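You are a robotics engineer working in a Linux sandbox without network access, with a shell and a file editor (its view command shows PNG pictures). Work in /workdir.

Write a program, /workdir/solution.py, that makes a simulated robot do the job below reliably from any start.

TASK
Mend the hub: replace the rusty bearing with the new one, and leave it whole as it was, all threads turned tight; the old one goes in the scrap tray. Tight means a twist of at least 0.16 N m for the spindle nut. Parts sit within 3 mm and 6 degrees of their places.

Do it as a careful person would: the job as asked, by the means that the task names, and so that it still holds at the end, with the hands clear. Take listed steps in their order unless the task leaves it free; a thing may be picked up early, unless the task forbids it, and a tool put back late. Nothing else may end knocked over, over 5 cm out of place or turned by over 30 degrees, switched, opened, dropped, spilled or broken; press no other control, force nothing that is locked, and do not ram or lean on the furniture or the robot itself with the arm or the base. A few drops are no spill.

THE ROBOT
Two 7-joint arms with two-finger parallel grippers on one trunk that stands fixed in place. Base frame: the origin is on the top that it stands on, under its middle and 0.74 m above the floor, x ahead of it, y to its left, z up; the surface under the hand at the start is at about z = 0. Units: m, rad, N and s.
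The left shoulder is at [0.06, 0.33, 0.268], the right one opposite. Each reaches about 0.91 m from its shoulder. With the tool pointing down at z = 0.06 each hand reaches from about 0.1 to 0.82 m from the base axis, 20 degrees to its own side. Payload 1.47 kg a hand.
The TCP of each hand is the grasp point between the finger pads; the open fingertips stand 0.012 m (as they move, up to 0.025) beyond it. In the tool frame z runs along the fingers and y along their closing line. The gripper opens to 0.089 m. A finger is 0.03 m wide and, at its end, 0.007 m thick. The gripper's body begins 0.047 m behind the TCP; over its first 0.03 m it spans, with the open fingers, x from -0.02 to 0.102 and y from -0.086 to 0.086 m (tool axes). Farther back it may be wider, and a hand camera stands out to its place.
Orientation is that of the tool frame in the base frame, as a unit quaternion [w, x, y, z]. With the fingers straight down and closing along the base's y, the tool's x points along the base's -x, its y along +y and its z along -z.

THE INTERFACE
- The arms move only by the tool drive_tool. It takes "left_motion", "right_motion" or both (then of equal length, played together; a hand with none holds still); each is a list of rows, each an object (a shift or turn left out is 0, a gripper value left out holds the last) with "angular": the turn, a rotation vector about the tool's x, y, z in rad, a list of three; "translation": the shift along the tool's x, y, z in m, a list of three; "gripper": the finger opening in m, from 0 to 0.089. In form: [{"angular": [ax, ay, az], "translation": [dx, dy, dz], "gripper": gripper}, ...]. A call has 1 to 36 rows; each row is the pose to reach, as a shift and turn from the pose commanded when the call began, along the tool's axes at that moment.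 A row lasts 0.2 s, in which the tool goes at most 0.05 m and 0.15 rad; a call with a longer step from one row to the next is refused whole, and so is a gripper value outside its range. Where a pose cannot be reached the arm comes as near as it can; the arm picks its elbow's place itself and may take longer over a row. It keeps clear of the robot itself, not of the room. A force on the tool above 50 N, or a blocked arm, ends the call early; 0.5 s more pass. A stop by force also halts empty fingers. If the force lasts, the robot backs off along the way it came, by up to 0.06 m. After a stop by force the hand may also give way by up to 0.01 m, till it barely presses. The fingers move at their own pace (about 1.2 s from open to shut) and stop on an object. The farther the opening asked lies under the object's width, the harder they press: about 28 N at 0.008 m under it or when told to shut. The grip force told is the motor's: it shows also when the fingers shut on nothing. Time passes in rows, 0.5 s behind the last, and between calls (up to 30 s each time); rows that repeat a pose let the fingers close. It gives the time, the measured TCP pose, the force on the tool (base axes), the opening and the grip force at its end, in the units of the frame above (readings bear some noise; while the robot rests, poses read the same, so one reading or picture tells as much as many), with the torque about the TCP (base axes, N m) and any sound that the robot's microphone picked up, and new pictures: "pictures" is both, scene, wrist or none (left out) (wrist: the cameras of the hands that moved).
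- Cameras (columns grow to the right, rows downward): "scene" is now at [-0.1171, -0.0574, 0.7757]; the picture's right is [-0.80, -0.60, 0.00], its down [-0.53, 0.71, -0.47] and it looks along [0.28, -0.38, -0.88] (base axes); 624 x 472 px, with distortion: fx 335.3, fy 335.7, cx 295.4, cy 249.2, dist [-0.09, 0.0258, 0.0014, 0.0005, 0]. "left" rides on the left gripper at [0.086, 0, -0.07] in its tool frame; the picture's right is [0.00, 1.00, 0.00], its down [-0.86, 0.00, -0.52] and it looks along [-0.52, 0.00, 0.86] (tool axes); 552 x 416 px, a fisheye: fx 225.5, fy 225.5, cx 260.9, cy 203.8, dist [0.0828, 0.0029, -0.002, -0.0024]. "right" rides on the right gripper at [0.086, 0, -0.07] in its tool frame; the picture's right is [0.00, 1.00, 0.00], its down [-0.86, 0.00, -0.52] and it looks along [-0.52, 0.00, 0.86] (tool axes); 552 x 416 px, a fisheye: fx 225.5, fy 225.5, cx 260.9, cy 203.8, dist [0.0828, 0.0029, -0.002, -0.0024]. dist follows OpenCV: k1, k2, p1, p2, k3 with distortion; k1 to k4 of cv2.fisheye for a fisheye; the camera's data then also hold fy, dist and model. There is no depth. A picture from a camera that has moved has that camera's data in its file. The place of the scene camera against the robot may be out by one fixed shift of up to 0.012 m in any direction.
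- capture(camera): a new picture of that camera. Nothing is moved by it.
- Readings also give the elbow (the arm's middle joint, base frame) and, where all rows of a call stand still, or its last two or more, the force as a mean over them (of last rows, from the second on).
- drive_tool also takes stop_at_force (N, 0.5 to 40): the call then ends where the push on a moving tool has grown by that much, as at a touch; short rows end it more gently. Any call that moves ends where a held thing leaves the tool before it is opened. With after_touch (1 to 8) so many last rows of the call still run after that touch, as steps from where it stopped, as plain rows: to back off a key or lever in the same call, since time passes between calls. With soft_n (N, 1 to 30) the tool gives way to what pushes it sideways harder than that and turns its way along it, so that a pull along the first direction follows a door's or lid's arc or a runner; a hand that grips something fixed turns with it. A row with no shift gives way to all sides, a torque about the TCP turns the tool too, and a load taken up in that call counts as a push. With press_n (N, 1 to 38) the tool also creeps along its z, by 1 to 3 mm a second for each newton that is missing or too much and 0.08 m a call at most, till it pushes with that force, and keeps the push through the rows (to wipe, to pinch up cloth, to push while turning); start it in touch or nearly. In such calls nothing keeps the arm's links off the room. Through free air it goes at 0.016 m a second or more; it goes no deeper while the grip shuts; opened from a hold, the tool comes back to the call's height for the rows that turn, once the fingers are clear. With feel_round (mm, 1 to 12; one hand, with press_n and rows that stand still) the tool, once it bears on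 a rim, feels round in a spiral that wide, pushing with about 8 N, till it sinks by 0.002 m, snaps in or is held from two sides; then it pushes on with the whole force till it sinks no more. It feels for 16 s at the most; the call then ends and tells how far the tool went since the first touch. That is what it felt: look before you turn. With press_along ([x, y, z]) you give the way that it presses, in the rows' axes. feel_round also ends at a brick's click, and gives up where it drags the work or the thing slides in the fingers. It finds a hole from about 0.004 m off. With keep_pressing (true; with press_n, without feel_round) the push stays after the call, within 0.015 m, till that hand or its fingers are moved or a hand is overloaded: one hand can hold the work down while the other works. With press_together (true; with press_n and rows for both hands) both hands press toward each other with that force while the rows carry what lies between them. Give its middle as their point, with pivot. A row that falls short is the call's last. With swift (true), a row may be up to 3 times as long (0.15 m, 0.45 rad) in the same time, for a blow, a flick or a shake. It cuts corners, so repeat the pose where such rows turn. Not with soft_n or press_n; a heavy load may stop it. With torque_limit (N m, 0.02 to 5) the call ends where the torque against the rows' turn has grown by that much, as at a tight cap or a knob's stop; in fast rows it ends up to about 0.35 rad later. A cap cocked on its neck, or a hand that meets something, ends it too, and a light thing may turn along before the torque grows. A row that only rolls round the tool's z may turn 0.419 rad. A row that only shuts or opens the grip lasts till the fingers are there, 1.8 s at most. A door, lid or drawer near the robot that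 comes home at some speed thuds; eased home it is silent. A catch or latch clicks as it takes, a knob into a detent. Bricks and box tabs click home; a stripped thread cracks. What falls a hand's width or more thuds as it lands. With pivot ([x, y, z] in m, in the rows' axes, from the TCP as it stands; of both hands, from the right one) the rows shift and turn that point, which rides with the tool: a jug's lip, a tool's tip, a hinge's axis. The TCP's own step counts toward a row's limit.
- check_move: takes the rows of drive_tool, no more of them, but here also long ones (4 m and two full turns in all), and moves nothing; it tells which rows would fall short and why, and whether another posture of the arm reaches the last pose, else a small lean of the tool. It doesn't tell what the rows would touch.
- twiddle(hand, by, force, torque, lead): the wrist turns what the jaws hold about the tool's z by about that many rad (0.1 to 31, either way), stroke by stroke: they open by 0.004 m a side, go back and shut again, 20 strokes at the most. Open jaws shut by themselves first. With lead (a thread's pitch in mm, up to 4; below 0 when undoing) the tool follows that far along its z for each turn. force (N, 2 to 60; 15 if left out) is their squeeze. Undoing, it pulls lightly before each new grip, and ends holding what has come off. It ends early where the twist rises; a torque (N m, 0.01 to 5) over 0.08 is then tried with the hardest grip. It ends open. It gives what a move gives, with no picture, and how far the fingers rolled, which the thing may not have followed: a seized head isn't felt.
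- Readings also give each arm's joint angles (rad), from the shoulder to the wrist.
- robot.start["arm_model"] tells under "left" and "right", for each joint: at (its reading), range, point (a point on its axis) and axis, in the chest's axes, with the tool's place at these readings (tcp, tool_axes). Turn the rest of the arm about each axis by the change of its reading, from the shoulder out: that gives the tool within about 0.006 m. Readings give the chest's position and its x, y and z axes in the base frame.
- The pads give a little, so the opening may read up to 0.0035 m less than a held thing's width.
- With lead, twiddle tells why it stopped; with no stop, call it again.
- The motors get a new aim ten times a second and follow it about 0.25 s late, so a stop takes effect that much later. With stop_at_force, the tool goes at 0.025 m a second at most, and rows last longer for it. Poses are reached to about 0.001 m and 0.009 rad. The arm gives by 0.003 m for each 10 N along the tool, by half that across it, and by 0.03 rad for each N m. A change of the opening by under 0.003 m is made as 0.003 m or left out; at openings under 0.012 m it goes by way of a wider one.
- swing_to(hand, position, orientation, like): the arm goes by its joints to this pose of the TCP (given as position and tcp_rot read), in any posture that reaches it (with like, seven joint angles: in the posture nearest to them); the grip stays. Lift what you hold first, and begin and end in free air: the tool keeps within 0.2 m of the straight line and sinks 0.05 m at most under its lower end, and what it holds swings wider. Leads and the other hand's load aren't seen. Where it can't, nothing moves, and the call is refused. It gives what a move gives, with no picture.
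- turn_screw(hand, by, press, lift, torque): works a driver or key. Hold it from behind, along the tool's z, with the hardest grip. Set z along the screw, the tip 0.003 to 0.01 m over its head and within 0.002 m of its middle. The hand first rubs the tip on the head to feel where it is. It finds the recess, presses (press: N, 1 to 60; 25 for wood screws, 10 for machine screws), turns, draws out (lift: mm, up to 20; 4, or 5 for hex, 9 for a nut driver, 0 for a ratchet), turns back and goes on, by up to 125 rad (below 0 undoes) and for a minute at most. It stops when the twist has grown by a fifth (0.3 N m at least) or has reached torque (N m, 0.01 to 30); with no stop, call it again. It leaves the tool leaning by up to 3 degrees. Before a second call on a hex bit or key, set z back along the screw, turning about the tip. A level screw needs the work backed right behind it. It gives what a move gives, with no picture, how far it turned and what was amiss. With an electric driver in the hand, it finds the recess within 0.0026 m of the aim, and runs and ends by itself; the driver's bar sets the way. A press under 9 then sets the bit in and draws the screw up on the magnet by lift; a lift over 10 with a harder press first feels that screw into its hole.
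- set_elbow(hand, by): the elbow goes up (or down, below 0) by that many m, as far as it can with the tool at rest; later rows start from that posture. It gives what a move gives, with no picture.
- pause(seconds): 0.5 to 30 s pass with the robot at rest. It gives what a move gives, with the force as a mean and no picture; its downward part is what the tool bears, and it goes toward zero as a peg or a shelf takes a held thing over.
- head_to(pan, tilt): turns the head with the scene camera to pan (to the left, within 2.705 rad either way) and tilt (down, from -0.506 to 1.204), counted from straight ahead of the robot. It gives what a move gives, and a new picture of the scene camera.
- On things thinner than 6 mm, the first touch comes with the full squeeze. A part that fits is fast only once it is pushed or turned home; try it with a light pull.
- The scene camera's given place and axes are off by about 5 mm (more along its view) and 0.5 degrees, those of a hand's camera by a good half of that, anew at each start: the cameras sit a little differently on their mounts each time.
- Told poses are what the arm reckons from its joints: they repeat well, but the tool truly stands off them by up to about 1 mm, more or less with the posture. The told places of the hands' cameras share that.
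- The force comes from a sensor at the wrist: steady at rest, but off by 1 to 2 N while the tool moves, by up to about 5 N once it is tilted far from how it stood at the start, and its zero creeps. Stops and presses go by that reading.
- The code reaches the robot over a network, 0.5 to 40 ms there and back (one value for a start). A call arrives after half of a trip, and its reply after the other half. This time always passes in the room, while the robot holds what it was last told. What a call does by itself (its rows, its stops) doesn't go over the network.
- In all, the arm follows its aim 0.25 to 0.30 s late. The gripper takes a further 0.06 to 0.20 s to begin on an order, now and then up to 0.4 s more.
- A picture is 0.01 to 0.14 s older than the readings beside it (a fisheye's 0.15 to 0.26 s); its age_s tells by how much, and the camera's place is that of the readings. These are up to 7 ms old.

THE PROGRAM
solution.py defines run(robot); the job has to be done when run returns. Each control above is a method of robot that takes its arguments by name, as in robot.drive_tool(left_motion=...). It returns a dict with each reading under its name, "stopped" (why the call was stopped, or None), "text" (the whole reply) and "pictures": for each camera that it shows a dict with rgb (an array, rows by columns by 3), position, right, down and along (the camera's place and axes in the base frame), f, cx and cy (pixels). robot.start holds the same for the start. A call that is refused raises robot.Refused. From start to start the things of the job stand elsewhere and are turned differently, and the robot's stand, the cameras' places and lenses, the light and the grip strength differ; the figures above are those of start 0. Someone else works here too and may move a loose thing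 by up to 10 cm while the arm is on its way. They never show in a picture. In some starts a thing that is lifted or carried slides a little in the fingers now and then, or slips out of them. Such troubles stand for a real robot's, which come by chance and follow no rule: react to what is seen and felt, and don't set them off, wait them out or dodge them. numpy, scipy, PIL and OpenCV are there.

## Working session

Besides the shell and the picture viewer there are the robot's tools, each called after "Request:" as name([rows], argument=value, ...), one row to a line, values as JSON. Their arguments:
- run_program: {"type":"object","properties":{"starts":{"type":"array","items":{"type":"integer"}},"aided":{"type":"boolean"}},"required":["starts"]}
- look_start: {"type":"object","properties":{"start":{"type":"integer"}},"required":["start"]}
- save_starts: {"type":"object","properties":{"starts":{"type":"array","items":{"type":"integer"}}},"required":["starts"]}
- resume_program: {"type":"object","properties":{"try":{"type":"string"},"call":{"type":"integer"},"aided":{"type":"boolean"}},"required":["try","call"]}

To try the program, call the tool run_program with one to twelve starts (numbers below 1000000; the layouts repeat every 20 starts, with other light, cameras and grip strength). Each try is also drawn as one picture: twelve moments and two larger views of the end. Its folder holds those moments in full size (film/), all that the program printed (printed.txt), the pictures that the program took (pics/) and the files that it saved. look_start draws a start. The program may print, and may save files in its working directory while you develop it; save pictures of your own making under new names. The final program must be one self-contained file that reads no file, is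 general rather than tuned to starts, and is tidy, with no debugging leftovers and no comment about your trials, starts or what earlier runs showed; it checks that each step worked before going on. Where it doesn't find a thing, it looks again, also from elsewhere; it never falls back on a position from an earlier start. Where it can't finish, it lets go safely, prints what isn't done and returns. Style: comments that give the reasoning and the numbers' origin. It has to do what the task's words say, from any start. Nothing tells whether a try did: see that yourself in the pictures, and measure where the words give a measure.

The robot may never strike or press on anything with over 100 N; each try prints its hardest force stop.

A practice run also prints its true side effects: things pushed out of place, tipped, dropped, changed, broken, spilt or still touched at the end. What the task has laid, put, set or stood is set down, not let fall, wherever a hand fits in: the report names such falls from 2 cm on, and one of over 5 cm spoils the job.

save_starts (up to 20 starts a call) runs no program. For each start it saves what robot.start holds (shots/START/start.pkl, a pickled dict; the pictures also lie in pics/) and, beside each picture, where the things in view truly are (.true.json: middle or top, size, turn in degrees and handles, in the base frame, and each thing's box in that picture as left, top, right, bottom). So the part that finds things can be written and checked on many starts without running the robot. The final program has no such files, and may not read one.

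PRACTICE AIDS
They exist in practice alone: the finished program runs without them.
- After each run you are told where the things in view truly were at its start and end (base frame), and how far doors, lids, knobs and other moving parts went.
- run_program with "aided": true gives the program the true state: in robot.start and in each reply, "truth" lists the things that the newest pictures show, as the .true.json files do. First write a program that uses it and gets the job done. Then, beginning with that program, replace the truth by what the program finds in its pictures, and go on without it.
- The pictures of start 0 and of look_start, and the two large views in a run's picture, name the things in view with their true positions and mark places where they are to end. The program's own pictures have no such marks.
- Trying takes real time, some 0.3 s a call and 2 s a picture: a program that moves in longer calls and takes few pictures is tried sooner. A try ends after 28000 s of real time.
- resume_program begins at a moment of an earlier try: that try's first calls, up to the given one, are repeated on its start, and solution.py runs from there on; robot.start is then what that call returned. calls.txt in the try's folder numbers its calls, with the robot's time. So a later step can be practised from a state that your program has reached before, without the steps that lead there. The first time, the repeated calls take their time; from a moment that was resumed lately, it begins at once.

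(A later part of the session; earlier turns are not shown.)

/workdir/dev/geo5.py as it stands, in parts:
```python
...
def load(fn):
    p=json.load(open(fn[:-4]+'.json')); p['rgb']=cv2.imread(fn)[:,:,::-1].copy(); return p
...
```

```bash
cd /workdir; cat src/e_job.py
```

```text
# ---------------------------------------------------------------------------------------------
# The job
# ---------------------------------------------------------------------------------------------

LOOK_HEIGHT = 0.085     # of the fingertips for a look at a loose part: above the tallest one
HOVER = 0.008           # of a part's foot above the spindle's end
STROKE = 2 * np.pi / 3  # of the wrist on the nut: two flats on
FORCE_LIMIT = 40.0      # push fits take up to 35 N; the robot stops at 50 N
TWIST = 0.26            # the 0.16 N m asked for, and enough more to cover the sensor's noise and creep
# Where to try a part next when it catches on an edge of the spindle.
RETRIES = np.r_[np.zeros((2, 2)), ring(0.0013, 0, 4)[:, :2], turned(ring(0.0025, 0, 6)[:, :2], 0.4)]


class Job:
    def __init__(self, robot):
        self.bench = Bench()
        self.arms = [Arm(robot, name, self.bench) for name in ('left', 'right')]
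        self.arms[0].other, self.arms[1].other = self.arms[::-1]
        self.eyes = Eyes(robot, self.arms, self.bench)
        self.worker = self.active = None    # the arm that works on the hub, and the one now in use
        self.home = None                    # the worker's heading over the hub
        self.studs = None                   # a heading between the wheel studs as they stood at first
        self.kept = {}                      # part: the spot kept free for it
        self.lanes = np.zeros((0, 4))       # spheres kept free for a leaning hand
        self.scrapped = False

    # ----- choosing arms, grips and places -----

    def use(self, arm):
        if arm is not self.active:
            arm.other.rest()
            self.active = arm
        return arm

    def choose_worker(self):
        """The arm and heading with the most room for both the hub body and the strokes on the nut."""
        bench, choices = self.bench, []
        for arm in self.arms:
            arm.choose_rests(np.array([bench.hub, bench.tray[:2], *bench.loose.values()]))
        for arm in self.arms:
            away = bench.hub - arm.chain.base
            for heading in BODY.headings(bench.plate):
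                strokes = heading + np.linspace(-0.8, 0.8, 9) * STROKE
                room = min(self.room_at_hub(arm, grip_on(BODY), heading), self.room_at_hub(arm, grip_on(NUT), strokes).min())
                # Of equal ones: the last joint near its middle, and the hub near the middle of the reach.
                strain = abs(wrap(heading - bearing_of(away))) + 5 * abs(norm(away) - 0.47)
                choices.append((room - 0.001 * strain, room, arm, heading))
        _, room, self.worker, self.home = max(choices, key=lambda choice: choice[0])
        if room < 0:
            raise Trouble('neither arm has room to work on the hub')

    def room_at_hub(self, arm, grip, headings):
        poses = grip.pose(self.bench.hub, grip.part.seat, headings)
        return arm.rate(poses, self.clearing(grip.part), opening=grip.opening, skip=('hub',))

    @staticmethod
    def clearing(part):
        """How far a part must rise from its seat to be clear of the hub."""
        return (RETAINER.seat + RETAINER.height if part is CAP else SPINDLE_TOP) + HOVER - part.seat

    def room_on_bench(self, arm, grip, xy, headings=HEADINGS):
        """The room to take or leave a part at places xy, for each heading."""
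        xy = np.asarray(xy)[..., None, :]
        poses = grip.pose(xy, self.drop(grip), np.broadcast_to(headings, xy.shape[:-2] + headings.shape))
        return arm.rate(poses, LOOK_HEIGHT - grip.part.tips, opening=grip.opening, skip=(grip.part,))

    @staticmethod
    def drop(grip):
        """How high a held part's foot still is when the fingers meet the bench."""
        corner = np.array([0.015 * np.sign(grip.lean), 0, tip_reach(grip.part.width)])
        return max(0.0, (hand_axes(0.0, grip.lean) @ (grip.foot - corner))[2])

    def choose_spot(self, part, uses):
        """A free spot near the hub at which each (arm, grip) of 'uses' has room."""
        bench = self.bench
        span = np.arange(-0.7, 0.7, 0.015)
        xy = bench.hub + np.stack(np.meshgrid(span, span), -1).reshape(-1, 2)
        for arm, _ in uses:
            xy = xy[np.abs(norm(xy - arm.chain.base) - 0.5) < 0.32]
        taken = np.r_[self.lanes[:, [0, 1, 3]], np.reshape([(*at, p.radius + 0.01) for p, at in self.kept.items() if p is not part], (-1, 3))]
        gap = np.minimum(bench.floor_gap(xy, skip=(part,)), (norm(xy[:, None] - taken[:, :2]) - taken[:, 2]).min(1, initial=1)) - part.radius
        # Short carries are good, but 5 cm of free bench around a part is better.
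        cost = norm(xy - bench.hub) - 5 * np.minimum(gap, 0.05)
        spots = xy[gap > 0.008][np.argsort(cost[gap > 0.008])]
        best, best_room = None, 0.0
        for first in range(0, min(len(spots), 1500), 20):
            batch = spots[first:first + 20]
            room = np.full(len(batch), AMPLE)
            for arm, grip in uses:
                hopeful = room > best_room
                if hopeful.any():
                    # The second best heading counts, so that the part may end a little off the spot.
                    rooms = np.sort(self.room_on_bench(arm, grip, batch[hopeful], HEADINGS[::2]), -1)[:, -2]
                    room[hopeful] = np.minimum(room[hopeful], rooms)
            i = np.minimum(room, 0.012).argmax()
            if room[i] > best_room + 0.001:
                best, best_room = batch[i], room[i]
            if best_room > 0.012 - 0.00002 * first:
                break
        if best is None:
            raise Trouble(f'there is no free spot for the {part.name}')
        return best

    def ways_to_take(self, part):
        """The arms and grips that have room at a loose part, the best first."""
        ways = []
        for arm in self.arms:
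            for lean in (0.0, 0.35, NEW_GRIP.lean):
                grip = grip_on(part, lean)
                room = self.room_on_bench(arm, grip, self.bench.loose[part], part.headings(self.bench.spin.get(part))).max()
                ways.append((min(room, 0.008) - 0.002 * bool(lean) - 0.002 * (arm is not self.worker), room, arm, grip))
        return [(arm, grip) for _, room, arm, grip in sorted(ways, key=lambda way: -way[0]) if room >= 0]

    def keep_room(self):
        """Before the bench fills up, keep free what the exchange of the bearings and the hub body need."""
        bench, arm = self.bench, self.worker
        fitted, bench.fitted = bench.fitted, []
        try:
            self.keep_lane(NEW_GRIP, bench.hub, NEW.seat, self.room_at_hub(arm, NEW_GRIP, HEADINGS))
            room = self.room_on_bench(arm, NEW_GRIP, bench.loose[NEW])
            self.keep_lane(NEW_GRIP, bench.loose[NEW], 0.0, room)
            uses = [(arm.other, grip_on(RUSTY))] * (not self.tray_poses(arm, RUSTY_GRIP)[1].max() > 0)
            if room.max() < 0.002:
                uses += self.ways_to_take(NEW)[:1]
            if uses:
                spot = self.kept[NEW] = self.choose_spot(NEW, [(arm, NEW_GRIP)] + uses)
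                self.keep_lane(NEW_GRIP, spot, 0.0, self.room_on_bench(arm, NEW_GRIP, spot))
        finally:
            bench.fitted = fitted
        self.kept[BODY] = self.choose_spot(BODY, [(arm, grip_on(BODY))])

    def keep_lane(self, grip, xy, foot_z, rooms):
        pose = grip.pose(xy, foot_z, HEADINGS[(rooms + 0.1 * (np.roll(rooms, 1) + np.roll(rooms, -1)).clip(-0.01)).argmax()])
        hand = hand_spheres(grip.opening)
        hand = np.c_[hand[:, :3] @ hand_axes(pose[3], pose[4]).T + pose[:3], hand[:, 3]]
        self.lanes = np.r_[self.lanes, hand[hand[:, 2] - hand[:, 3] < BODY.height + 0.01]]

    # ----- on the bench -----

    def pick(self, arm, grip):
        """Take a loose part. It is looked for first, as someone may have moved it."""
        part, bench = grip.part, self.bench
        rise = LOOK_HEIGHT - part.tips
        self.use(arm)
        for _ in range(4):
            expected = bench.loose[part]
            poses = arm.best(grip.pose(expected, 0.0, part.headings(bench.spin.get(part))), rise, opening=grip.opening, skip=(part,))
            heading = arm.travel(lifted(poses, rise), depth=rise, opening=grip.opening, skip=(part,))[3]
            self.eyes.locate(arm, part)
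            turn = wrap(bench.spin[part] - heading, 2 * np.pi / part.fold) if part.fold else 0.0
            if norm(bench.loose[part] - expected) < 0.008 and abs(turn) < 0.15:
                break
        else:
            raise Trouble(f'the {part.name} does not stay where it is seen')
        pose = grip.pose(bench.loose[part], 0.0, heading + turn)
        arm.settle(lifted(pose, part.height - part.tips + 0.006))
        if arm.touch(pose, 0.005, step=0.004, force=3):
            arm.line(lifted(pose, rise))
            raise Trouble(f'the fingers met something beside the {part.name}')
        if part.tips < 0.002:
            # Too thin to trust the told height: feel for the bench. The tips reach farther as they close.
            if arm.touch(pose, -0.008, step=0.001, force=2):
                pose[2] = arm.tcp[2] + part.tips + (tip_reach(part.width) - tip_reach(arm.width)) * np.cos(grip.lean)
        arm.line(pose, step=0.004, hold=1)
        try:
            arm.close(grip)
            del bench.loose[part]
        finally:
            arm.line(lifted(pose, 0.02), step=0.01)

    def fetch(self, arm, grip):
        """Get a loose part into a grip, first moving it if that grip has no room where it lies."""
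        part = grip.part
        if self.room_on_bench(arm, grip, self.bench.loose[part], part.headings(self.bench.spin.get(part))).max() < 0.001:
            ways = self.ways_to_take(part)
            if not ways:
                raise Trouble(f'no hand has room at the {part.name}')
            if ways[0] != (arm, grip):
                self.pick(*ways[0])
                self.park(ways[0][0], then=(arm, grip))
        self.pick(arm, grip)

    def set_down(self, arm, pose):
        """Lower the held part from 15 mm above a pose till it stands, let go and lift the hand off."""
        grip, part = arm.grip, arm.grip.part
        arm.line(lifted(pose, 0.015), step=0.01, hold=1)
        if not arm.touch(pose, -0.008, step=0.0015):
            raise Trouble(f'the {part.name} finds nothing to stand on')
        self.bench.loose[part], self.bench.spin[part] = (arm.tcp + arm.axes @ grip.foot)[:2], pose[3]
        arm.release()
        arm.line(lifted(pose, part.height - part.tips + 0.012), step=0.02)

    def park(self, arm, then=None):
        """Set the held part down on a free spot, where the (arm, grip) 'then' can take it again."""
        grip, part = arm.grip, arm.grip.part
        uses = [(arm, grip)] + [then] * bool(then)
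        spot = self.kept.get(NEW if part is RUSTY else part)
        if (spot is None or self.bench.floor_gap(spot) < part.radius
                or min(self.room_on_bench(*use, spot).max() for use in uses) < 0.002):
            spot = self.choose_spot(NEW if part is RUSTY else part, uses)
        poses = arm.best(grip.pose(spot, self.drop(grip), HEADINGS), LOOK_HEIGHT, opening=grip.opening)
        pose = lifted(arm.travel(lifted(poses, 0.04), depth=0.04, opening=grip.opening), -0.04)
        self.set_down(arm, pose)

    # ----- the scrap tray -----

    def tray_poses(self, arm, grip):
        """Poses that hold a part just over the tray's floor, and their room. A part held upright may also
        go in a little tilted, which shifts the wrist by up to 8 cm when the tray is too near or too far."""
        tray, poses = self.bench.tray, []
        for tilt in (0.0,) if grip.lean else (0.0, 0.16, 0.32):
            tilted = replace(grip, lean=grip.lean + tilt)
            foot_z = TRAY_FLOOR + max(self.drop(tilted), grip.part.radius * np.sin(tilt))
            for shift in (0.0, 0.018) if grip.lean else (0.0,):
                # A leaning hand has its camera low in front, so it may stand off toward that side.
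                poses.append(tilted.pose(tray[:2] + shift * unit(HEADINGS + tray[2]), foot_z, HEADINGS + tray[2]))
        poses = np.concatenate(poses)
        return poses, arm.rate(poses, 0.06, opening=grip.opening, skip=(grip.part,)) - 0.01 * (poses[:, 4] - grip.lean)

    def scrap(self):
        """Bring the rusty bearing from the spindle into the tray, by way of the bench if need be."""
        if RUSTY in self.bench.fitted:
            self.take_off(RUSTY)
        for _ in range(4):
            arm = next((arm for arm in self.arms if arm.grip), None)
            if arm is None or self.tray_poses(arm, arm.grip)[1].max() < 0:
                taker = max(self.arms, key=lambda arm: self.tray_poses(arm, grip_on(RUSTY))[1].max())
                if arm:
                    self.park(arm, then=(taker, grip_on(RUSTY)))
                self.fetch(taker, grip_on(RUSTY))
                arm = taker
            poses, room = self.tray_poses(arm, arm.grip)
            if room.max() < 0:
                raise Trouble('no hand has room in the tray')
            poses = poses[np.argsort(-room)[:3]][np.sort(-room)[:3] <= 0]
            expected = self.bench.tray
            pose = lifted(arm.travel(lifted(poses, 0.09), depth=0.09, opening=arm.grip.opening), -0.09)
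            self.eyes.locate_tray(arm)
            if norm(self.bench.tray[:2] - expected[:2]) < 0.007:
                self.set_down(arm, pose)
                arm.line(lifted(pose, 0.09))
                self.eyes.locate(arm, RUSTY)
                if square_gap(self.bench.loose[RUSTY], self.bench.tray[:2], self.bench.tray[2]) < TRAY_HALF - RUSTY.radius:
                    self.scrapped = True
                    return
        raise Trouble('the rusty bearing is not in the tray')

    # ----- on the spindle -----

    def over_spindle(self, grip, rise):
        """Bring the worker's hand over the hub. Gives the heading that it has there."""
        arm, part = self.use(self.worker), grip.part
        home = self.home + wrap(self.studs - self.home, np.pi / 2) * (part is BODY)
        poses = grip.pose(self.bench.hub, part.seat, HEADINGS if grip.lean else [home])
        poses = arm.best(poses, rise, opening=grip.opening, skip=('hub',))
        return arm.travel(lifted(poses, rise), depth=rise, opening=grip.opening, skip=('hub',))[3]

    def take_off(self, part):
        """Take the top part off the spindle, and hold it above."""
        arm, bench = self.worker, self.bench
        grip = RUSTY_GRIP if part is RUSTY else grip_on(part)
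        rise = max(self.clearing(part), 0.04)
        heading = self.over_spindle(grip, rise)
        self.eyes.check_top(arm, part)
        if part is NUT:
            heading += wrap(bench.spin[NUT] - heading + STROKE / 2, np.pi / 3) - STROKE / 2
        pose = grip.pose(bench.hub, part.seat, heading)
        arm.settle(lifted(pose, rise))
        zero = arm.force
        if arm.touch(pose, 0.0, step=0.005, force=4):
            arm.line(lifted(pose, rise))
            raise Trouble(f'the fingers met something beside the {part.name}')
        arm.close(grip)
        if part is NUT:
            pose = self.unscrew(pose, zero)
        self.draw_off(pose, zero)
        bench.fitted.remove(part)

    def draw_off(self, pose, zero):
        arm, part = self.worker, self.worker.grip.part
        weight = 6.5 if part is BODY else 1.0
        for rise, step in (0.012, 0.0015), (self.clearing(part), 0.004):
            while arm.tcp[2] < pose[2] + rise - 0.002 and arm.touch(pose, rise, step, force=weight + 4):
                start = arm.tcp[2]
                for pull in arm.strain(pose, -1, zero):
                    if pull > FORCE_LIMIT:
                        arm.ease(pose)
                        arm.release()
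                        raise Trouble(f'the {part.name} is stuck')
                    if pull < weight + 2 and arm.tcp[2] > start + 0.003:
                        break

    def stroke(self, pose, turn, **options):
        """Turn the held nut from a pose, following its thread. Gives the pose reached and whether the twist stopped it."""
        end = pose + [0, 0, PITCH * turn / (2 * np.pi), turn, 0]
        stopped = self.worker.line(end, hold=1, **options)
        if stopped:
            end = pose + (end - pose) * wrap(self.worker.pose[3] - pose[3]) / turn
        return end, stopped

    def regrip(self, pose, turn):
        """Let go of the nut, turn the hand back and grip again."""
        arm, grip = self.worker, self.worker.grip
        arm.release()
        pose = pose + [0, 0, 0, turn, 0]
        arm.line(pose, hold=1)
        arm.close(grip)
        return pose

    def unscrew(self, pose, zero):
        """Undo the held nut till a light pull lifts it. Gives its seat's pose for the heading reached."""
        arm, seat_z = self.worker, pose[2]
        for strokes in range(1, 22):
            pose, blocked = self.stroke(pose, STROKE, torque_limit=1.0)
            if blocked:
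                arm.release()
                raise Trouble('the nut does not turn')
            # The thread is about four turns long, so pulling is of no use before the third.
            if strokes >= 9:
                arm.line(lifted(pose, 0.003), hold=2)
                if zero[2] - arm.force[2] < 2.5:
                    return np.r_[pose[:2], seat_z, pose[3:]]
                arm.line(pose)
            pose = self.regrip(pose, -STROKE)
        arm.release()
        raise Trouble('the nut does not come off')

    def put_on(self):
        """Fit the part that the worker holds."""
        arm, bench, part = self.worker, self.bench, self.worker.grip.part
        rise = self.clearing(part)
        heading = self.over_spindle(arm.grip, rise + 0.004)
        if part is NUT:
            heading += STROKE / 2
        for shift in RETRIES:
            self.eyes.check_grip(arm)
            pose = arm.grip.pose(bench.hub + shift, part.seat, heading)
            arm.settle(lifted(pose, rise))
            zero = arm.force
            if self.slide_on(pose, zero):
                break
            arm.ease(pose)
            self.draw_off(pose, zero)
        else:
            raise Trouble(f'the {part.name} does not go onto the spindle')
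        if part is NUT:
            self.screw_on(np.r_[pose[:2], arm.tcp[2] - 0.001, pose[3:]], pose[2])
        arm.release()
        bench.fitted.append(part)
        arm.line(np.r_[arm.tcp[:2], pose[2] + max(rise, 0.04), arm.pose[3:]], step=0.015)

    def slide_on(self, pose, zero):
        """Lower the held part as far as it goes in the fingers. True if that is far enough."""
        arm, part = self.worker, self.worker.grip.part
        # The nut comes to rest on its thread, the snap fits on their beads.
        rest = {NUT: 0.007, RETAINER: 0.001, CAP: 0.001}.get(part, 0.0) + 0.0025
        while arm.touch(pose, -0.005):
            above = arm.tcp[2] - pose[2]
            if above < rest:
                return True
            if part.seat + above > SPINDLE_TOP - 0.002 or part in (NUT, RETAINER):
                return False
            # The outer bearing is a sliding fit; the others need no more than a nudge past a shoulder.
            for push in arm.strain(pose, 1, zero):
                left = arm.tcp[2] - pose[2]
                if left < -0.0005 or push > (22 if part is OUTER else 8):
                    arm.ease(pose)
                    return left < (0.015 if part is OUTER else rest)
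                if push < 1.5 and left < above - 0.002:
                    break
        raise Trouble(f'the {part.name} finds no seat')

    def screw_on(self, pose, seat_z):
        """Run the held nut down its thread and tighten it."""
        arm, turns = self.worker, 0.0
        zero = arm.torque[2]
        for _ in range(24):
            # Slow rows, as the stop comes late and the seat is stiff (1.5 N m / rad).
            end, seated = self.stroke(pose, -STROKE, turn=0.085, torque_limit=0.12)
            turns += (pose[3] - end[3]) / (2 * np.pi)
            pose = np.r_[end[:2], max(end[2], seat_z), end[3:]]
            if seated or arm.torque[2] - zero > 0.12:
                for _ in range(25):
                    if arm.torque[2] - zero > TWIST:
                        return
                    pose = pose - [0, 0, 0, 0.02, 0]
                    arm.line(pose, hold=2)
            pose = self.regrip(pose, STROKE * np.round((self.home + STROKE / 2 - pose[3]) / STROKE * 2) / 2)
        raise Trouble('the nut does not get tight')

    def press_home(self, part):
        """Press a fitted part down with the ends of the fingers."""
        arm = self.worker
        # At 18 mm the fingers' links stand straight, so the push does not spread them.
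        opening = {CAP: 0.0, RETAINER: 0.018, OUTER: 0.028}[part]
        pose = np.array([*self.bench.hub, part.seat + part.height + tip_reach(opening), self.home, 0])
        clear = max(0.012, SPINDLE_TOP + 0.006 - part.seat - part.height)
        arm.line(lifted(pose, clear + 0.015))
        arm.jaws(opening)
        arm.settle(lifted(pose, clear))
        zero, home = arm.force, False
        if arm.touch(pose, -0.004):
            for push in arm.strain(pose, 1, zero):
                home = arm.tcp[2] - pose[2] < 0.0005 if part is OUTER else 'snap' in arm.heard
                if home or push > FORCE_LIMIT:
                    break
            arm.ease(pose)
        left = arm.tcp[2] - pose[2]
        arm.line(lifted(pose, clear + 0.015), step=0.015)
        if not home or abs(left) > 0.003:
            raise Trouble(f'the {part.name} is not home')

    # ----- the steps -----

    def prepare(self):
        self.eyes.survey()
        self.choose_worker()
        self.use(self.worker)
        self.eyes.locate_hub(self.worker, self.home)
        self.studs = self.bench.spin[BODY]
        self.home += wrap(self.studs - self.home, np.pi / 2)
        self.keep_room()

    def strip(self, part):
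        if part in self.bench.fitted:
            self.take_off(part)
        if self.worker.grip:
            self.park(self.worker)

    def refit(self, part):
        if part not in self.bench.fitted:
            if not self.worker.grip:
                self.fetch(self.worker, NEW_GRIP if part is NEW else grip_on(part))
            self.put_on()
        if part in (OUTER, RETAINER, CAP):
            self.press_home(part)

    def steps(self):
        yield 'find the hub, the new bearing and the tray', self.prepare, ()
        for part in STACK:
            yield f'take off the {part.name}', self.strip, (part,)
        yield 'put the rusty bearing in the tray', self.scrap, ()
        for part in NEW, *reversed(STACK):
            yield f'fit the {part.name}', self.refit, (part,)
        yield 'take the hands away', lambda: self.worker.rest(), ()

    def attempt(self, step, arguments):
        for tries_left in range(3, -1, -1):
            try:
                return step(*arguments)
            except Trouble as trouble:
                if not tries_left:
                    raise
                print(f'Trying again: {trouble}.')
                self.recover(trouble)

    def recover(self, trouble):
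        raise trouble


def run(robot):
    job = Job(robot)
    steps = list(job.steps())
    for done, (_, step, arguments) in enumerate(steps):
        try:
            job.attempt(step, arguments)
        except (Trouble, robot.Refused) as trouble:
            print(f'Giving up: {trouble}. Not done: ' + '; '.join(name for name, *_ in steps[done:]) + '.')
            return
    print('The hub is mended.')
```

```bash
cd /workdir; cat src/c_vision.py; cat dev/lib.py; cat dev/v4.py
```

```text
# ---------------------------------------------------------------------------------------------
# Pictures
# ---------------------------------------------------------------------------------------------

GREEN, YELLOW, RED, BLUE = range(4)


def ramp(value, zero, one):
    return np.clip((value - zero) / (one - zero), 0, 1)


class View:
    """A picture and the camera that took it."""

    def __init__(self, picture, robot_spheres):
        self.rgb = np.asarray(picture['rgb'], np.float32)
        self.position = np.array(picture['position'])
        self.axes = Rotation.from_matrix(np.array([picture[k] for k in ('right', 'down', 'along')]).T).as_matrix()
        self.focal = np.array([picture['f'], picture.get('fy', picture['f'])])
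        self.centre = np.array([picture['cx'], picture['cy']])
        self.dist, self.fisheye = np.array(picture['dist']), picture.get('model') == 'fisheye'
        self.clear = self.unhidden(robot_spheres)
        self.hues = self.classify()

    def pixels(self, points):
        """Where points show, and whether the lens takes them in."""
        x, y, z = np.moveaxis((points - self.position) @ self.axes, -1, 0)
        k, off = self.dist, np.hypot(x, y) + 1e-9
        angle = np.arctan2(off, z)
        if self.fisheye:
            scale = angle * np.polyval([*k[::-1], 1], angle ** 2) / off
            u, v = x * scale, y * scale
        else:
            a, b = x / np.maximum(z, 1e-3), y / np.maximum(z, 1e-3)
            square = np.minimum(a * a + b * b, 4)
            scale = np.polyval([k[4], k[1], k[0], 1], square)
            u = a * scale + 2 * k[2] * a * b + k[3] * (square + 2 * a * a)
            v = b * scale + 2 * k[3] * a * b + k[2] * (square + 2 * b * b)
        return np.stack([u, v], -1) * self.focal + self.centre, angle < (1.05 if self.fisheye else 0.95)

    def unhidden(self, spheres):
        """An image that is 1 where the robot does not hide the room."""
        height, width = self.rgb.shape[:2]
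        grid = np.stack(np.meshgrid(np.arange(1.5, width, 4), np.arange(1.5, height, 4)), -1)
        matrix = np.array([[self.focal[0], 0, self.centre[0]], [0, self.focal[1], self.centre[1]], [0, 0, 1]])
        undistort = cv2.fisheye.undistortPoints if self.fisheye else cv2.undistortPoints
        rays = np.c_[undistort(grid.reshape(-1, 1, 2), matrix, self.dist)[:, 0], np.ones(grid.size // 2)]
        rays = (rays / norm(rays)[:, None]) @ self.axes.T
        toward, radii = spheres[:, :3] - self.position, spheres[:, 3]
        apart = norm(toward) > radii + 0.025    # all but the camera's own housing
        reach = np.sqrt(norm(toward[apart]) ** 2 - radii[apart] ** 2)
        clear = (rays @ toward[apart].T < reach).all(1).reshape(grid.shape[:2])
        clear = cv2.erode(clear.astype(np.float32), np.ones((3, 3)))
        return cv2.resize(clear, (width, height))

    def classify(self):
        """How much each pixel looks like the green bench, yellow, red, and blue, each from 0 to 1.
        Logs of colour ratios are free of shadows. The bench itself shows the camera's colour cast."""
        red, green, blue = np.moveaxis(np.log(cv2.GaussianBlur(self.rgb, (0, 0), 0.8) + 4), -1, 0)
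        # White, wood and the usual casts lie along 'warm'; the bench lies 0.23 off that line.
        greenness = 0.85 * (green - red) + 0.5 * (green - blue)
        warm = 0.5 * (red - green) + 0.85 * (green - blue)
        top = (greenness > 0.13) & (np.abs(warm - 0.07) < 0.3) & (self.clear > 0.99) & (green > 3.2)
        greenness -= np.median(greenness[top]) if top.sum() > 2000 else 0.23
        warm -= np.median(warm[top]) if top.sum() > 2000 else 0.07
        return np.dstack([ramp(greenness, -0.15, -0.09) * ramp(np.abs(warm), 0.2, 0.12),
                          ramp(warm, 0.3, 0.6) * ramp(greenness, -0.15, 0.0),
                          ramp(greenness, -0.35, -0.55),
                          ramp(warm, -0.25, -0.45)]).astype(np.float32)

    def sample(self, image, points):
        """An image's values where points show, and whether they do."""
        uv, inside = self.pixels(points)
        shape, uv = uv.shape[:-1], uv.reshape(-1, 2).astype(np.float32)
        uv = np.r_[uv, np.zeros((-len(uv) % 1024, 2), np.float32)].reshape(-1, 1024, 2)    # remap wants short rows
        values, clear = (cv2.remap(source, uv, None, cv2.INTER_LINEAR) for source in (image, self.clear))
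        count = inside.size
        values = values.reshape(-1, *image.shape[2:])[:count].reshape(shape + image.shape[2:])
        return values, inside & (clear.ravel()[:count].reshape(shape) > 0.99)


class TopView:
    """Several pictures merged into maps of level planes, in which things are looked for by templates."""
    CELL = 0.005

    def __init__(self, views, low, high):
        self.views, self.maps = views, {}
        self.xy = np.stack(np.meshgrid(*(np.arange(a, b, self.CELL) for a, b in zip(low, high)), indexing='ij'), -1)

    def level(self, z):
        """The mean hues at a height over the pictures that show each place, and whether any does."""
        if z not in self.maps:
            points = np.dstack([self.xy, np.full(self.xy.shape[:2], z)])
            hues, shown = zip(*(view.sample(view.hues, points) for view in self.views))
            count = np.sum(shown, 0)
            total = np.sum([h * s[..., None] for h, s in zip(hues, shown)], 0)
            self.maps[z] = total / np.maximum(count, 1)[..., None], count > 0
        return self.maps[z]

    def response(self, template, turn=0.0):
        """A template is a list of (hue, weight, points). Places that no picture shows speak against it."""
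        total = np.zeros(self.xy.shape[:2], np.float32)
        for hue, weight, points in template:
            for z in np.unique(points[:, 2]):
                hues, shown = self.level(z)
                cells = np.rint(turned(points[points[:, 2] == z, :2], turn) / self.CELL).astype(int)
                pad, (rows, columns) = np.abs(cells).max(), total.shape
                image = np.pad(np.where(shown, hues[..., hue], 0.35 if hue == GREEN else 0), pad).astype(np.float32)
                for i, j in cells + pad:
                    total += weight / len(points) * image[i:i + rows, j:j + columns]
        return total

    def find(self, template, turns, allowed):
        """The best place and turn for a template, and its score. allowed(xy, turn) rules places out."""
        best = -np.inf, None
        for turn in turns:
            score = np.where(allowed(self.xy, turn), self.response(template, turn), -9)
            cell = np.unravel_index(score.argmax(), score.shape)
            if score[cell] > best[0]:
                best = score[cell], np.r_[self.xy[cell], turn]
        return best[1], best[0]


def square(half, z, count=5):
    side = np.c_[np.full(count, half), np.linspace(-half, half, count + 1)[1:]]
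    return np.concatenate([np.c_[turned(side, k * np.pi / 2), np.full(count, z)] for k in range(4)])


def sheet_points(along, share):
    """Points in the plane of the leaflet's sheet, by their place along it and share of its height."""
    along, share = (a.ravel() for a in np.meshgrid(along, share))
    return np.c_[share * LEAFLET_LEAN, along, np.maximum(share, 0) * LEAFLET_TOP]


# Each thing hides the bench within its outline and leaves it to be seen just outside.
LEAFLET_TEMPLATE = (
    (GREEN, -0.6, sheet_points(np.linspace(-0.2, 0.2, 11), [0.04])),
    (GREEN, 0.6, sheet_points(np.linspace(-0.2, 0.2, 11), [-0.08])),
    (GREEN, -0.8, sheet_points([-0.2, 0, 0.2], [0.04, 0.3, 0.6, 0.95])),
    (GREEN, 0.5, sheet_points([-0.222, 0.222], [0.04, 0.3, 0.6])),
)
TRAY_TEMPLATE = ((YELLOW, 1.0, np.r_[square(0.058, 0.025), square(0.03, 0.025, 2)]), (YELLOW, -0.7, square(0.076, 0.025)))
HUB_TEMPLATE = ((GREEN, -1.0, np.r_[ring(0.055, 0.025, 16), ring(0.02, 0.09, 6)]), (GREEN, 0.8, ring(0.095, 0.025, 20)),
                (RED, 1.5, ring(0.07, 0.010, 24)), (YELLOW, -1.0, ring(0.04, 0.025, 8)))


def bench_outline(views):
    """The bench top as four outward normals and the distances of its edges along them."""
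    top = TopView(views, (-1.0, -1.2), (1.4, 1.2))
    green = cv2.morphologyEx((top.level(0.0)[0][..., GREEN] > 0.6).astype(np.uint8), cv2.MORPH_OPEN, np.ones((5, 5)))
    # The arms cut the bench into pieces in the pictures; specks of green elsewhere are smaller.
    _, labels, stats, _ = cv2.connectedComponentsWithStats(green)
    xy = top.xy[(green > 0) & (stats[:, cv2.CC_STAT_AREA] > 150)[labels]]
    if len(xy) < 4000:
        raise Trouble('the bench is not to be seen')
    normals = unit(np.radians(cv2.minAreaRect(xy.astype(np.float32))[2]) + np.arange(4) * np.pi / 2)
    return normals, (xy @ normals.T).max(0)
import glob,pickle,json,sys
import numpy as np
src=''.join(open(f).read() for f in sorted(glob.glob('/workdir/src/[a-y]_*.py')))
exec(compile(src,'sol','exec'),globals())
def true_things(i):
    th={}
    for f in glob.glob(f'/workdir/shots/{i}/pics/*.true.json'):
        for t in json.load(open(f))['things']:
            if 'centre' in t: th[t['name']]=t
            elif t['name'] not in th: th[t['name']]=dict(t,centre=t['top'])
    return th
class StartOnly:
    def __init__(s,start): s.start=start
def sweep(i):
    return pickle.load(open(glob.glob(f'/workdir/runs/02[01]_start{i}/sweep.pkl')[0],'rb'))
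def arms_of(start,bench=None):
    r=StartOnly(start); b=bench or Bench(); L,R=Arm(r,'left',b),Arm(r,'right',b); L.other,R.other=R,L; return L,R
def tile(ims,cols):
    ims=list(ims)
    while len(ims)%cols: ims.append(ims[0]*0)
    return np.vstack([np.hstack(ims[i:i+cols]) for i in range(0,len(ims),cols)])
def true_bench(i):
    T=true_things(i); b=Bench()
    b.normals,b.edges=pickle.load(open('/workdir/dev/tables.pkl','rb'))[i]
    l=T['trailer hub leaflet']; a=np.radians(l['yaw']+90); b.leaflet=np.r_[np.array(l['centre'][:2])-0.0965*unit(a),a]
    b.fence=b.edges+np.where(b.normals@unit(a)>0.5,0,0.2)
    b.hub=np.array(T['grease cap']['centre'][:2]); b.tray=np.r_[T['scrap tray']['centre'][:2],np.radians(T['scrap tray']['yaw'])]
    b.loose={NEW:np.array(T['new bearing']['centre'][:2])}
    return b
def set_q(A,q):
    A.q=np.array(q); A.tcp,A.axes,_=A.chain.tool_at(A.q); A.aim=A.tcp,A.axes
def bar(r): return ''.join('#' if v>0.01 else '+' if v>0 else '.' for v in r)
exec(open('/workdir/dev/lib.py').read())
import time
ims=[]; tabs={}
for i in range(20):
    d=sweep(i); L,R=arms_of(d['start']); t=time.time()
    S=np.r_[L.body(),R.body(),TRUNK]
    views=[View(r['pictures']['scene'],S) for r in d['sweep']]+[View(p,S) for p in d['start']['pictures'].values()]
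    N,E=bench_outline(views[:5]); tabs[i]=(N,E)
    corners=np.array([N[k]*E[k]+N[(k+1)%4]*E[(k+1)%4] for k in range(4)])
    top=TopView(views,corners.min(0)-0.05,corners.max(0)+0.05)
    inside=lambda xy,m: (E-xy@N.T).min(-1)>m
    def allowed(xy,turn):
        ok=inside(xy+turned(np.array([LEAFLET_DEPTH/2,0]),turn),0.06)
        for s in (-1,1): ok&=inside(xy+turned(np.array([0,s*LEAFLET_HALF]),turn),-0.01)
        return ok
    lf,sl=top.find(LEAFLET_TEMPLATE,np.radians(np.arange(0,360,4)),allowed)
    tr,st=top.find(TRAY_TEMPLATE,np.radians(np.arange(0,90,3)),lambda xy,t:inside(xy,0.04))
    hb,sh=top.find(HUB_TEMPLATE,[0],lambda xy,t:inside(xy,0.04))
    T=true_things(i); l=T['trailer hub leaflet']; a=np.radians(l['yaw']+90); lt=np.array(l['centre'][:2])-0.0965*unit(a)
    print(i,'size',(E[:2]+E[2:]).round(3),np.degrees(bearing_of(N[0])).round(1),'leaf %.2f'%sl,(turned(lf[:2]-lt,-a)*1000).round(),np.degrees(wrap(lf[2]-a)).round(),
      'tray %.2f'%st,((tr[:2]-T['scrap tray']['centre'][:2])*1000).round(),np.degrees(wrap(tr[2]-np.radians(T['scrap tray']['yaw']),np.pi/2)).round(),
      'hub %.2f'%sh,((hb[:2]-T['grease cap']['centre'][:2])*1000).round(),'%.1fs'%(time.time()-t))
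    top=TopView(views,(-0.45,-1.1),(1.25,1.1)); h,sh=top.level(0.0)
    ims.append((np.dstack([h[...,BLUE]+0.3*~sh,h[...,GREEN]*0.7+h[...,YELLOW],h[...,RED]+h[...,YELLOW]]).clip(0,1)*255).astype('u1')[::-1,::-1])
cv2.imwrite('/workdir/pics/m1.png',tile(ims,4))
pickle.dump(tabs,open('/workdir/dev/tables.pkl','wb'))
```

```bash
cd /workdir; cat dev/truthworld.py | head -60; cat solution.py; python3 -c "
import json
d=json.load(open('shots/0/pics/000_scene.true.json'))
for t in d['things']: print(t)
print([k for k in d])
"; ls shots/0/pics runs | head -60
```

```text
import json,glob,pickle
def true_things(i):
    th={}
    for f in glob.glob(f'/workdir/shots/{i}/pics/*.true.json'):
        for t in json.load(open(f))['things']:
            if 'centre' in t: th[t['name']]=t
    return th
import pickle
def run(robot):
    out=[]
    for pan in (-1.5,-0.75,0,0.75,1.5):
        r=robot.head_to(pan=pan,tilt=1.15)
        out.append({k:v for k,v in r.items()})
    pickle.dump(dict(start=robot.start,sweep=out),open('sweep.pkl','wb'))
    print(r['clock'])
{'name': 'new bearing', 'centre': [0.094, -0.178, 0.01], 'size': [0.053, 0.053, 0.02], 'yaw': -148.0, 'tilt': 0, 'foot_top_z': [0.0, 0.02], 'box': [240, 308, 263, 330]}
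{'name': 'alloy hub body', 'centre': [0.222, -0.155, 0.053], 'size': [0.128, 0.128, 0.066], 'yaw': -90.0, 'tilt': 0, 'foot_top_z': [0.02, 0.086], 'box': [174, 265, 229, 318]}
{'name': 'grease cap', 'centre': [0.222, -0.155, 0.102], 'size': [0.056, 0.056, 0.056], 'yaw': -90.0, 'tilt': 0, 'foot_top_z': [0.074, 0.13], 'box': [179, 265, 210, 297]}
{'name': 'scrap tray', 'top': [0.258, -0.426, 0.004], 'size': [0.116, 0.116], 'yaw': -82.0}
{'name': 'trailer hub leaflet', 'centre': [0.538, -0.085, 0.133], 'size': [0.42, 0.193, 0.265], 'yaw': -88.0, 'tilt': 0, 'foot_top_z': [0.0, 0.265], 'box': [-38, 113, 183, 335]}
{'name': 'scrap tray', 'centre': [0.258, -0.426, 0.015], 'size': [0.13, 0.13, 0.03], 'yaw': -82.0, 'tilt': 0, 'foot_top_z': [0.0, 0.03]}
['time_s', 'things']
runs:
002_start0
003_start0
004_start0
005_start0
006_start0
007_start0
008_start0
009_start0
010_start0
011_start0
012_start17
013_start0
014_start0
015_start0
016_start0
017_start0
018_start0
019_start0
020_start0
020_start1
020_start2
020_start3
020_start4
020_start5
020_start6
020_start7
020_start8
020_start9
021_start10
021_start11
021_start12
021_start13
021_start14
021_start15
021_start16
021_start17
021_start18
021_start19

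shots/0/pics:
000_left.json
000_left.png
000_left.true.json
000_right.json
000_right.png
000_right.true.json
000_scene.json
000_scene.png
000_scene.true.json
```

View /workdir/start0/pics/000_scene.png

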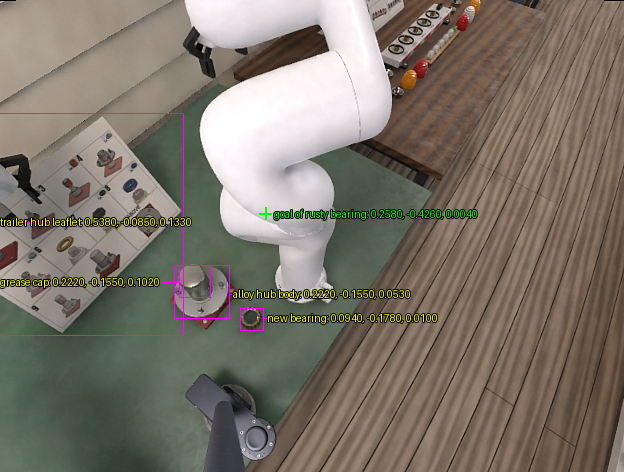

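```bash
cd /workdir; ls runs/013_start0/pics runs/016_start0/pics runs/017_start0/pics | grep png | tr '\n' ' '; cat dev/mont.py; cat dev/geo5.py; cat runs/013_start0/calls.txt | head -5
```

```text
286_left.png 293_left.png 301_left.png 320_left.png 324_left.png 332_left.png 341_left.png 346_left.png 353_left.png 389_left.png 394_left.png 401_left.png 406_left.png 410_left.png 418_left.png 421_left.png 430_left.png 453_left.png 477_left.png 500_left.png 523_left.png 525_left.png 527_left.png 536_left.png 539_left.png 543_left.png 550_left.png 593_left.png 597_left.png 601_left.png 608_left.png 651_left.png 655_left.png import sys,cv2,numpy as np
# usage: mont.py out cols scale [crop x0,y0,x1,y1] files...
out,cols,sc=sys.argv[1],int(sys.argv[2]),float(sys.argv[3]); fs=sys.argv[4:]
crop=None
if ',' in fs[0]: crop=[int(v) for v in fs[0].split(',')]; fs=fs[1:]
ims=[]
for f in fs:
    m=cv2.imread(f)
    if crop: m=m[crop[1]:crop[3],crop[0]:crop[2]]
    m=cv2.resize(m,None,fx=sc,fy=sc,interpolation=cv2.INTER_CUBIC if sc>1 else cv2.INTER_AREA)
    p=f.split('/'); cv2.putText(m,(p[-3] if len(p)>2 else '')+' '+p[-1][:-4],(3,14),0,0.45,(0,255,255),1)
    ims.append(m)
h=max(m.shape[0] for m in ims); w=max(m.shape[1] for m in ims)
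ims=[np.pad(m,((0,h-m.shape[0]),(0,w-m.shape[1]),(0,0))) for m in ims]
while len(ims)%cols: ims.append(ims[0]*0)
cv2.imwrite(out,np.vstack([np.hstack(ims[i:i+cols]) for i in range(0,len(ims),cols)]))
exec(open('/workdir/dev/lib.py').read())
def load(fn):
    p=json.load(open(fn[:-4]+'.json')); p['rgb']=cv2.imread(fn)[:,:,::-1].copy(); return p
H=np.array([0.222,-0.155])
ims=[]
for fn,z in (('013_start0/pics/320_left',0.012),('013_start0/pics/341_left',0.028),('013_start0/pics/341_left',0.052),('017_start0/pics/536_left',0.052)):
    v=View(load(f'/workdir/runs/{fn}.png'),TRUNK)
    g=np.arange(0.09,-0.09,-0.0004); P=np.stack([*np.meshgrid(g+H[0],g+H[1],indexing='ij'),np.full((len(g),len(g)),z)],-1)
    im=v.sample(v.rgb,P)[0].astype('u1')[:,:,::-1].copy()
    for r in (0.05,0.064): cv2.circle(im,(225,225),int(r/0.0004),(0,255,255),1)
    cv2.rectangle(im,(225-155,225-155),(225+155,225+155),(255,255,0),1); ims.append(im)
cv2.imwrite('/workdir/pics/m1.png',tile(ims,4))
1 3.7 s drive_tool
2 5.0 s drive_tool
3 6.2 s drive_tool
4 6.2 s capture
5 8.7 s drive_tool
```

```bash
cd /workdir; python3 dev/mont.py pics/m1.png 4 0.85 runs/013_start0/pics/{286,293,301,320,324,332,341,346,353,389,394,401}_left.png; python3 dev/mont.py pics/m2.png 4 0.85 runs/013_start0/pics/{406,410,418,421,430,453}_left.png runs/017_start0/pics/*_left.png 2>&1 | tail -1; ls runs/01[3-9]*/pics | grep -c png; cat runs/013_start0/pics/286_left.json
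```

```text
42
{"position": [0.2263, -0.0413, 0.1687], "right": [0.9996, -0.0286, 0.0023], "down": [-0.0119, -0.3363, 0.9417], "along": [-0.026, -0.9413, -0.3365], "f": 225.5, "cx": 260.9, "cy": 203.8, "fy": 225.5, "dist": [0.0828, 0.0029, -0.002, -0.0024], "model": "fisheye", "age_s": 0.2}[ WARN:0@0.091] global loadsave.cpp:275 findDecoder imread_('runs/013_start0/pics/389_left.png'): can't open/read file: check file path/integrity
Traceback (most recent call last):
  File "/workdir/dev/mont.py", line 10, in <module>
    m=cv2.resize(m,None,fx=sc,fy=sc,interpolation=cv2.INTER_CUBIC if sc>1 else cv2.INTER_AREA)
cv2.error: OpenCV(4.12.0) /io/opencv/modules/imgproc/src/resize.cpp:4208: error: (-215:Assertion failed) !ssize.empty() in function 'resize'
```

View /workdir/pics/m1.png

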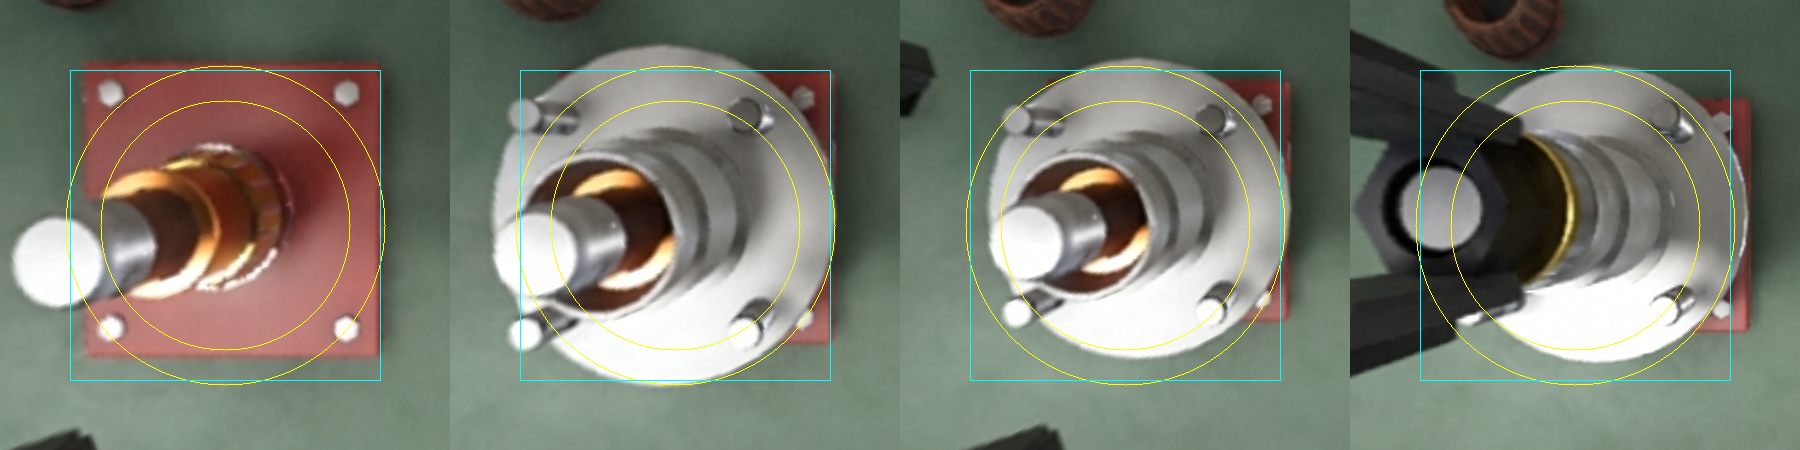

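View /workdir/pics/m2.png

```text
The path /workdir/pics/m2.png does not exist. Please provide a valid path.
```

```bash
cd /workdir; for d in runs/0[01]*_start*; do echo $d $(ls $d/pics 2>/dev/null| grep png | sed 's/.png//' | tr '\n' ' '); done; python3 dev/mont.py pics/m1.png 4 0.85 $(ls runs/013_start0/pics/*.png | head -9) $(ls runs/016_start0/pics/*.png | head -3)
```

```text
runs/002_start0 000_left 000_right 000_scene 003_left 005_left 008_left 010_left 012_left 015_left 017_left 019_left 024_right 027_right 028_scene
runs/003_start0 000_left 000_right 000_scene 005_left 009_left 020_left 029_left 031_left 034_left
runs/004_start0 057_left 065_left 072_left 076_left 079_left 082_left 084_left 087_left 090_left 093_left 096_left 099_left 101_left
runs/005_start0 103_left 112_left 116_left 120_left 124_left 132_left 136_left 139_left 147_left 154_left 158_left 162_left 169_left 177_left 181_left 183_left
runs/006_start0 195_left 198_left 204_left 211_left 216_left 218_left 222_left 224_left
runs/007_start0 231_left 234_left 245_left 251_left 256_left 261_left 263_left 265_left 267_left 277_left 280_left
runs/008_start0 263_left 265_left 267_left 269_left 280_left 284_left
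runs/009_start0 285_left 296_left 315_left 325_left 345_left 354_left 374_left 383_left 403_left 412_left
runs/010_start0 000_left 000_right 000_scene
runs/011_start0 000_left 000_right 000_scene 002_scene
runs/012_start17 000_left 000_right 000_scene 004_left 005_scene 007_left 008_scene 010_left 011_scene 013_left 014_scene 017_left 018_scene
runs/013_start0 286_left 293_left 301_left 320_left 324_left 332_left 341_left 346_left 353_left
runs/014_start0 358_left 360_left
runs/015_start0 354_left 385_left 387_left
runs/016_start0 389_left 394_left 401_left 406_left 410_left 418_left 421_left 430_left 453_left 477_left 500_left 523_left 525_left
runs/017_start0 527_left 536_left 539_left 543_left 550_left 593_left 597_left 601_left 608_left 651_left 655_left
runs/018_start0 572_left 587_left
runs/019_start0 558_left 575_left
```

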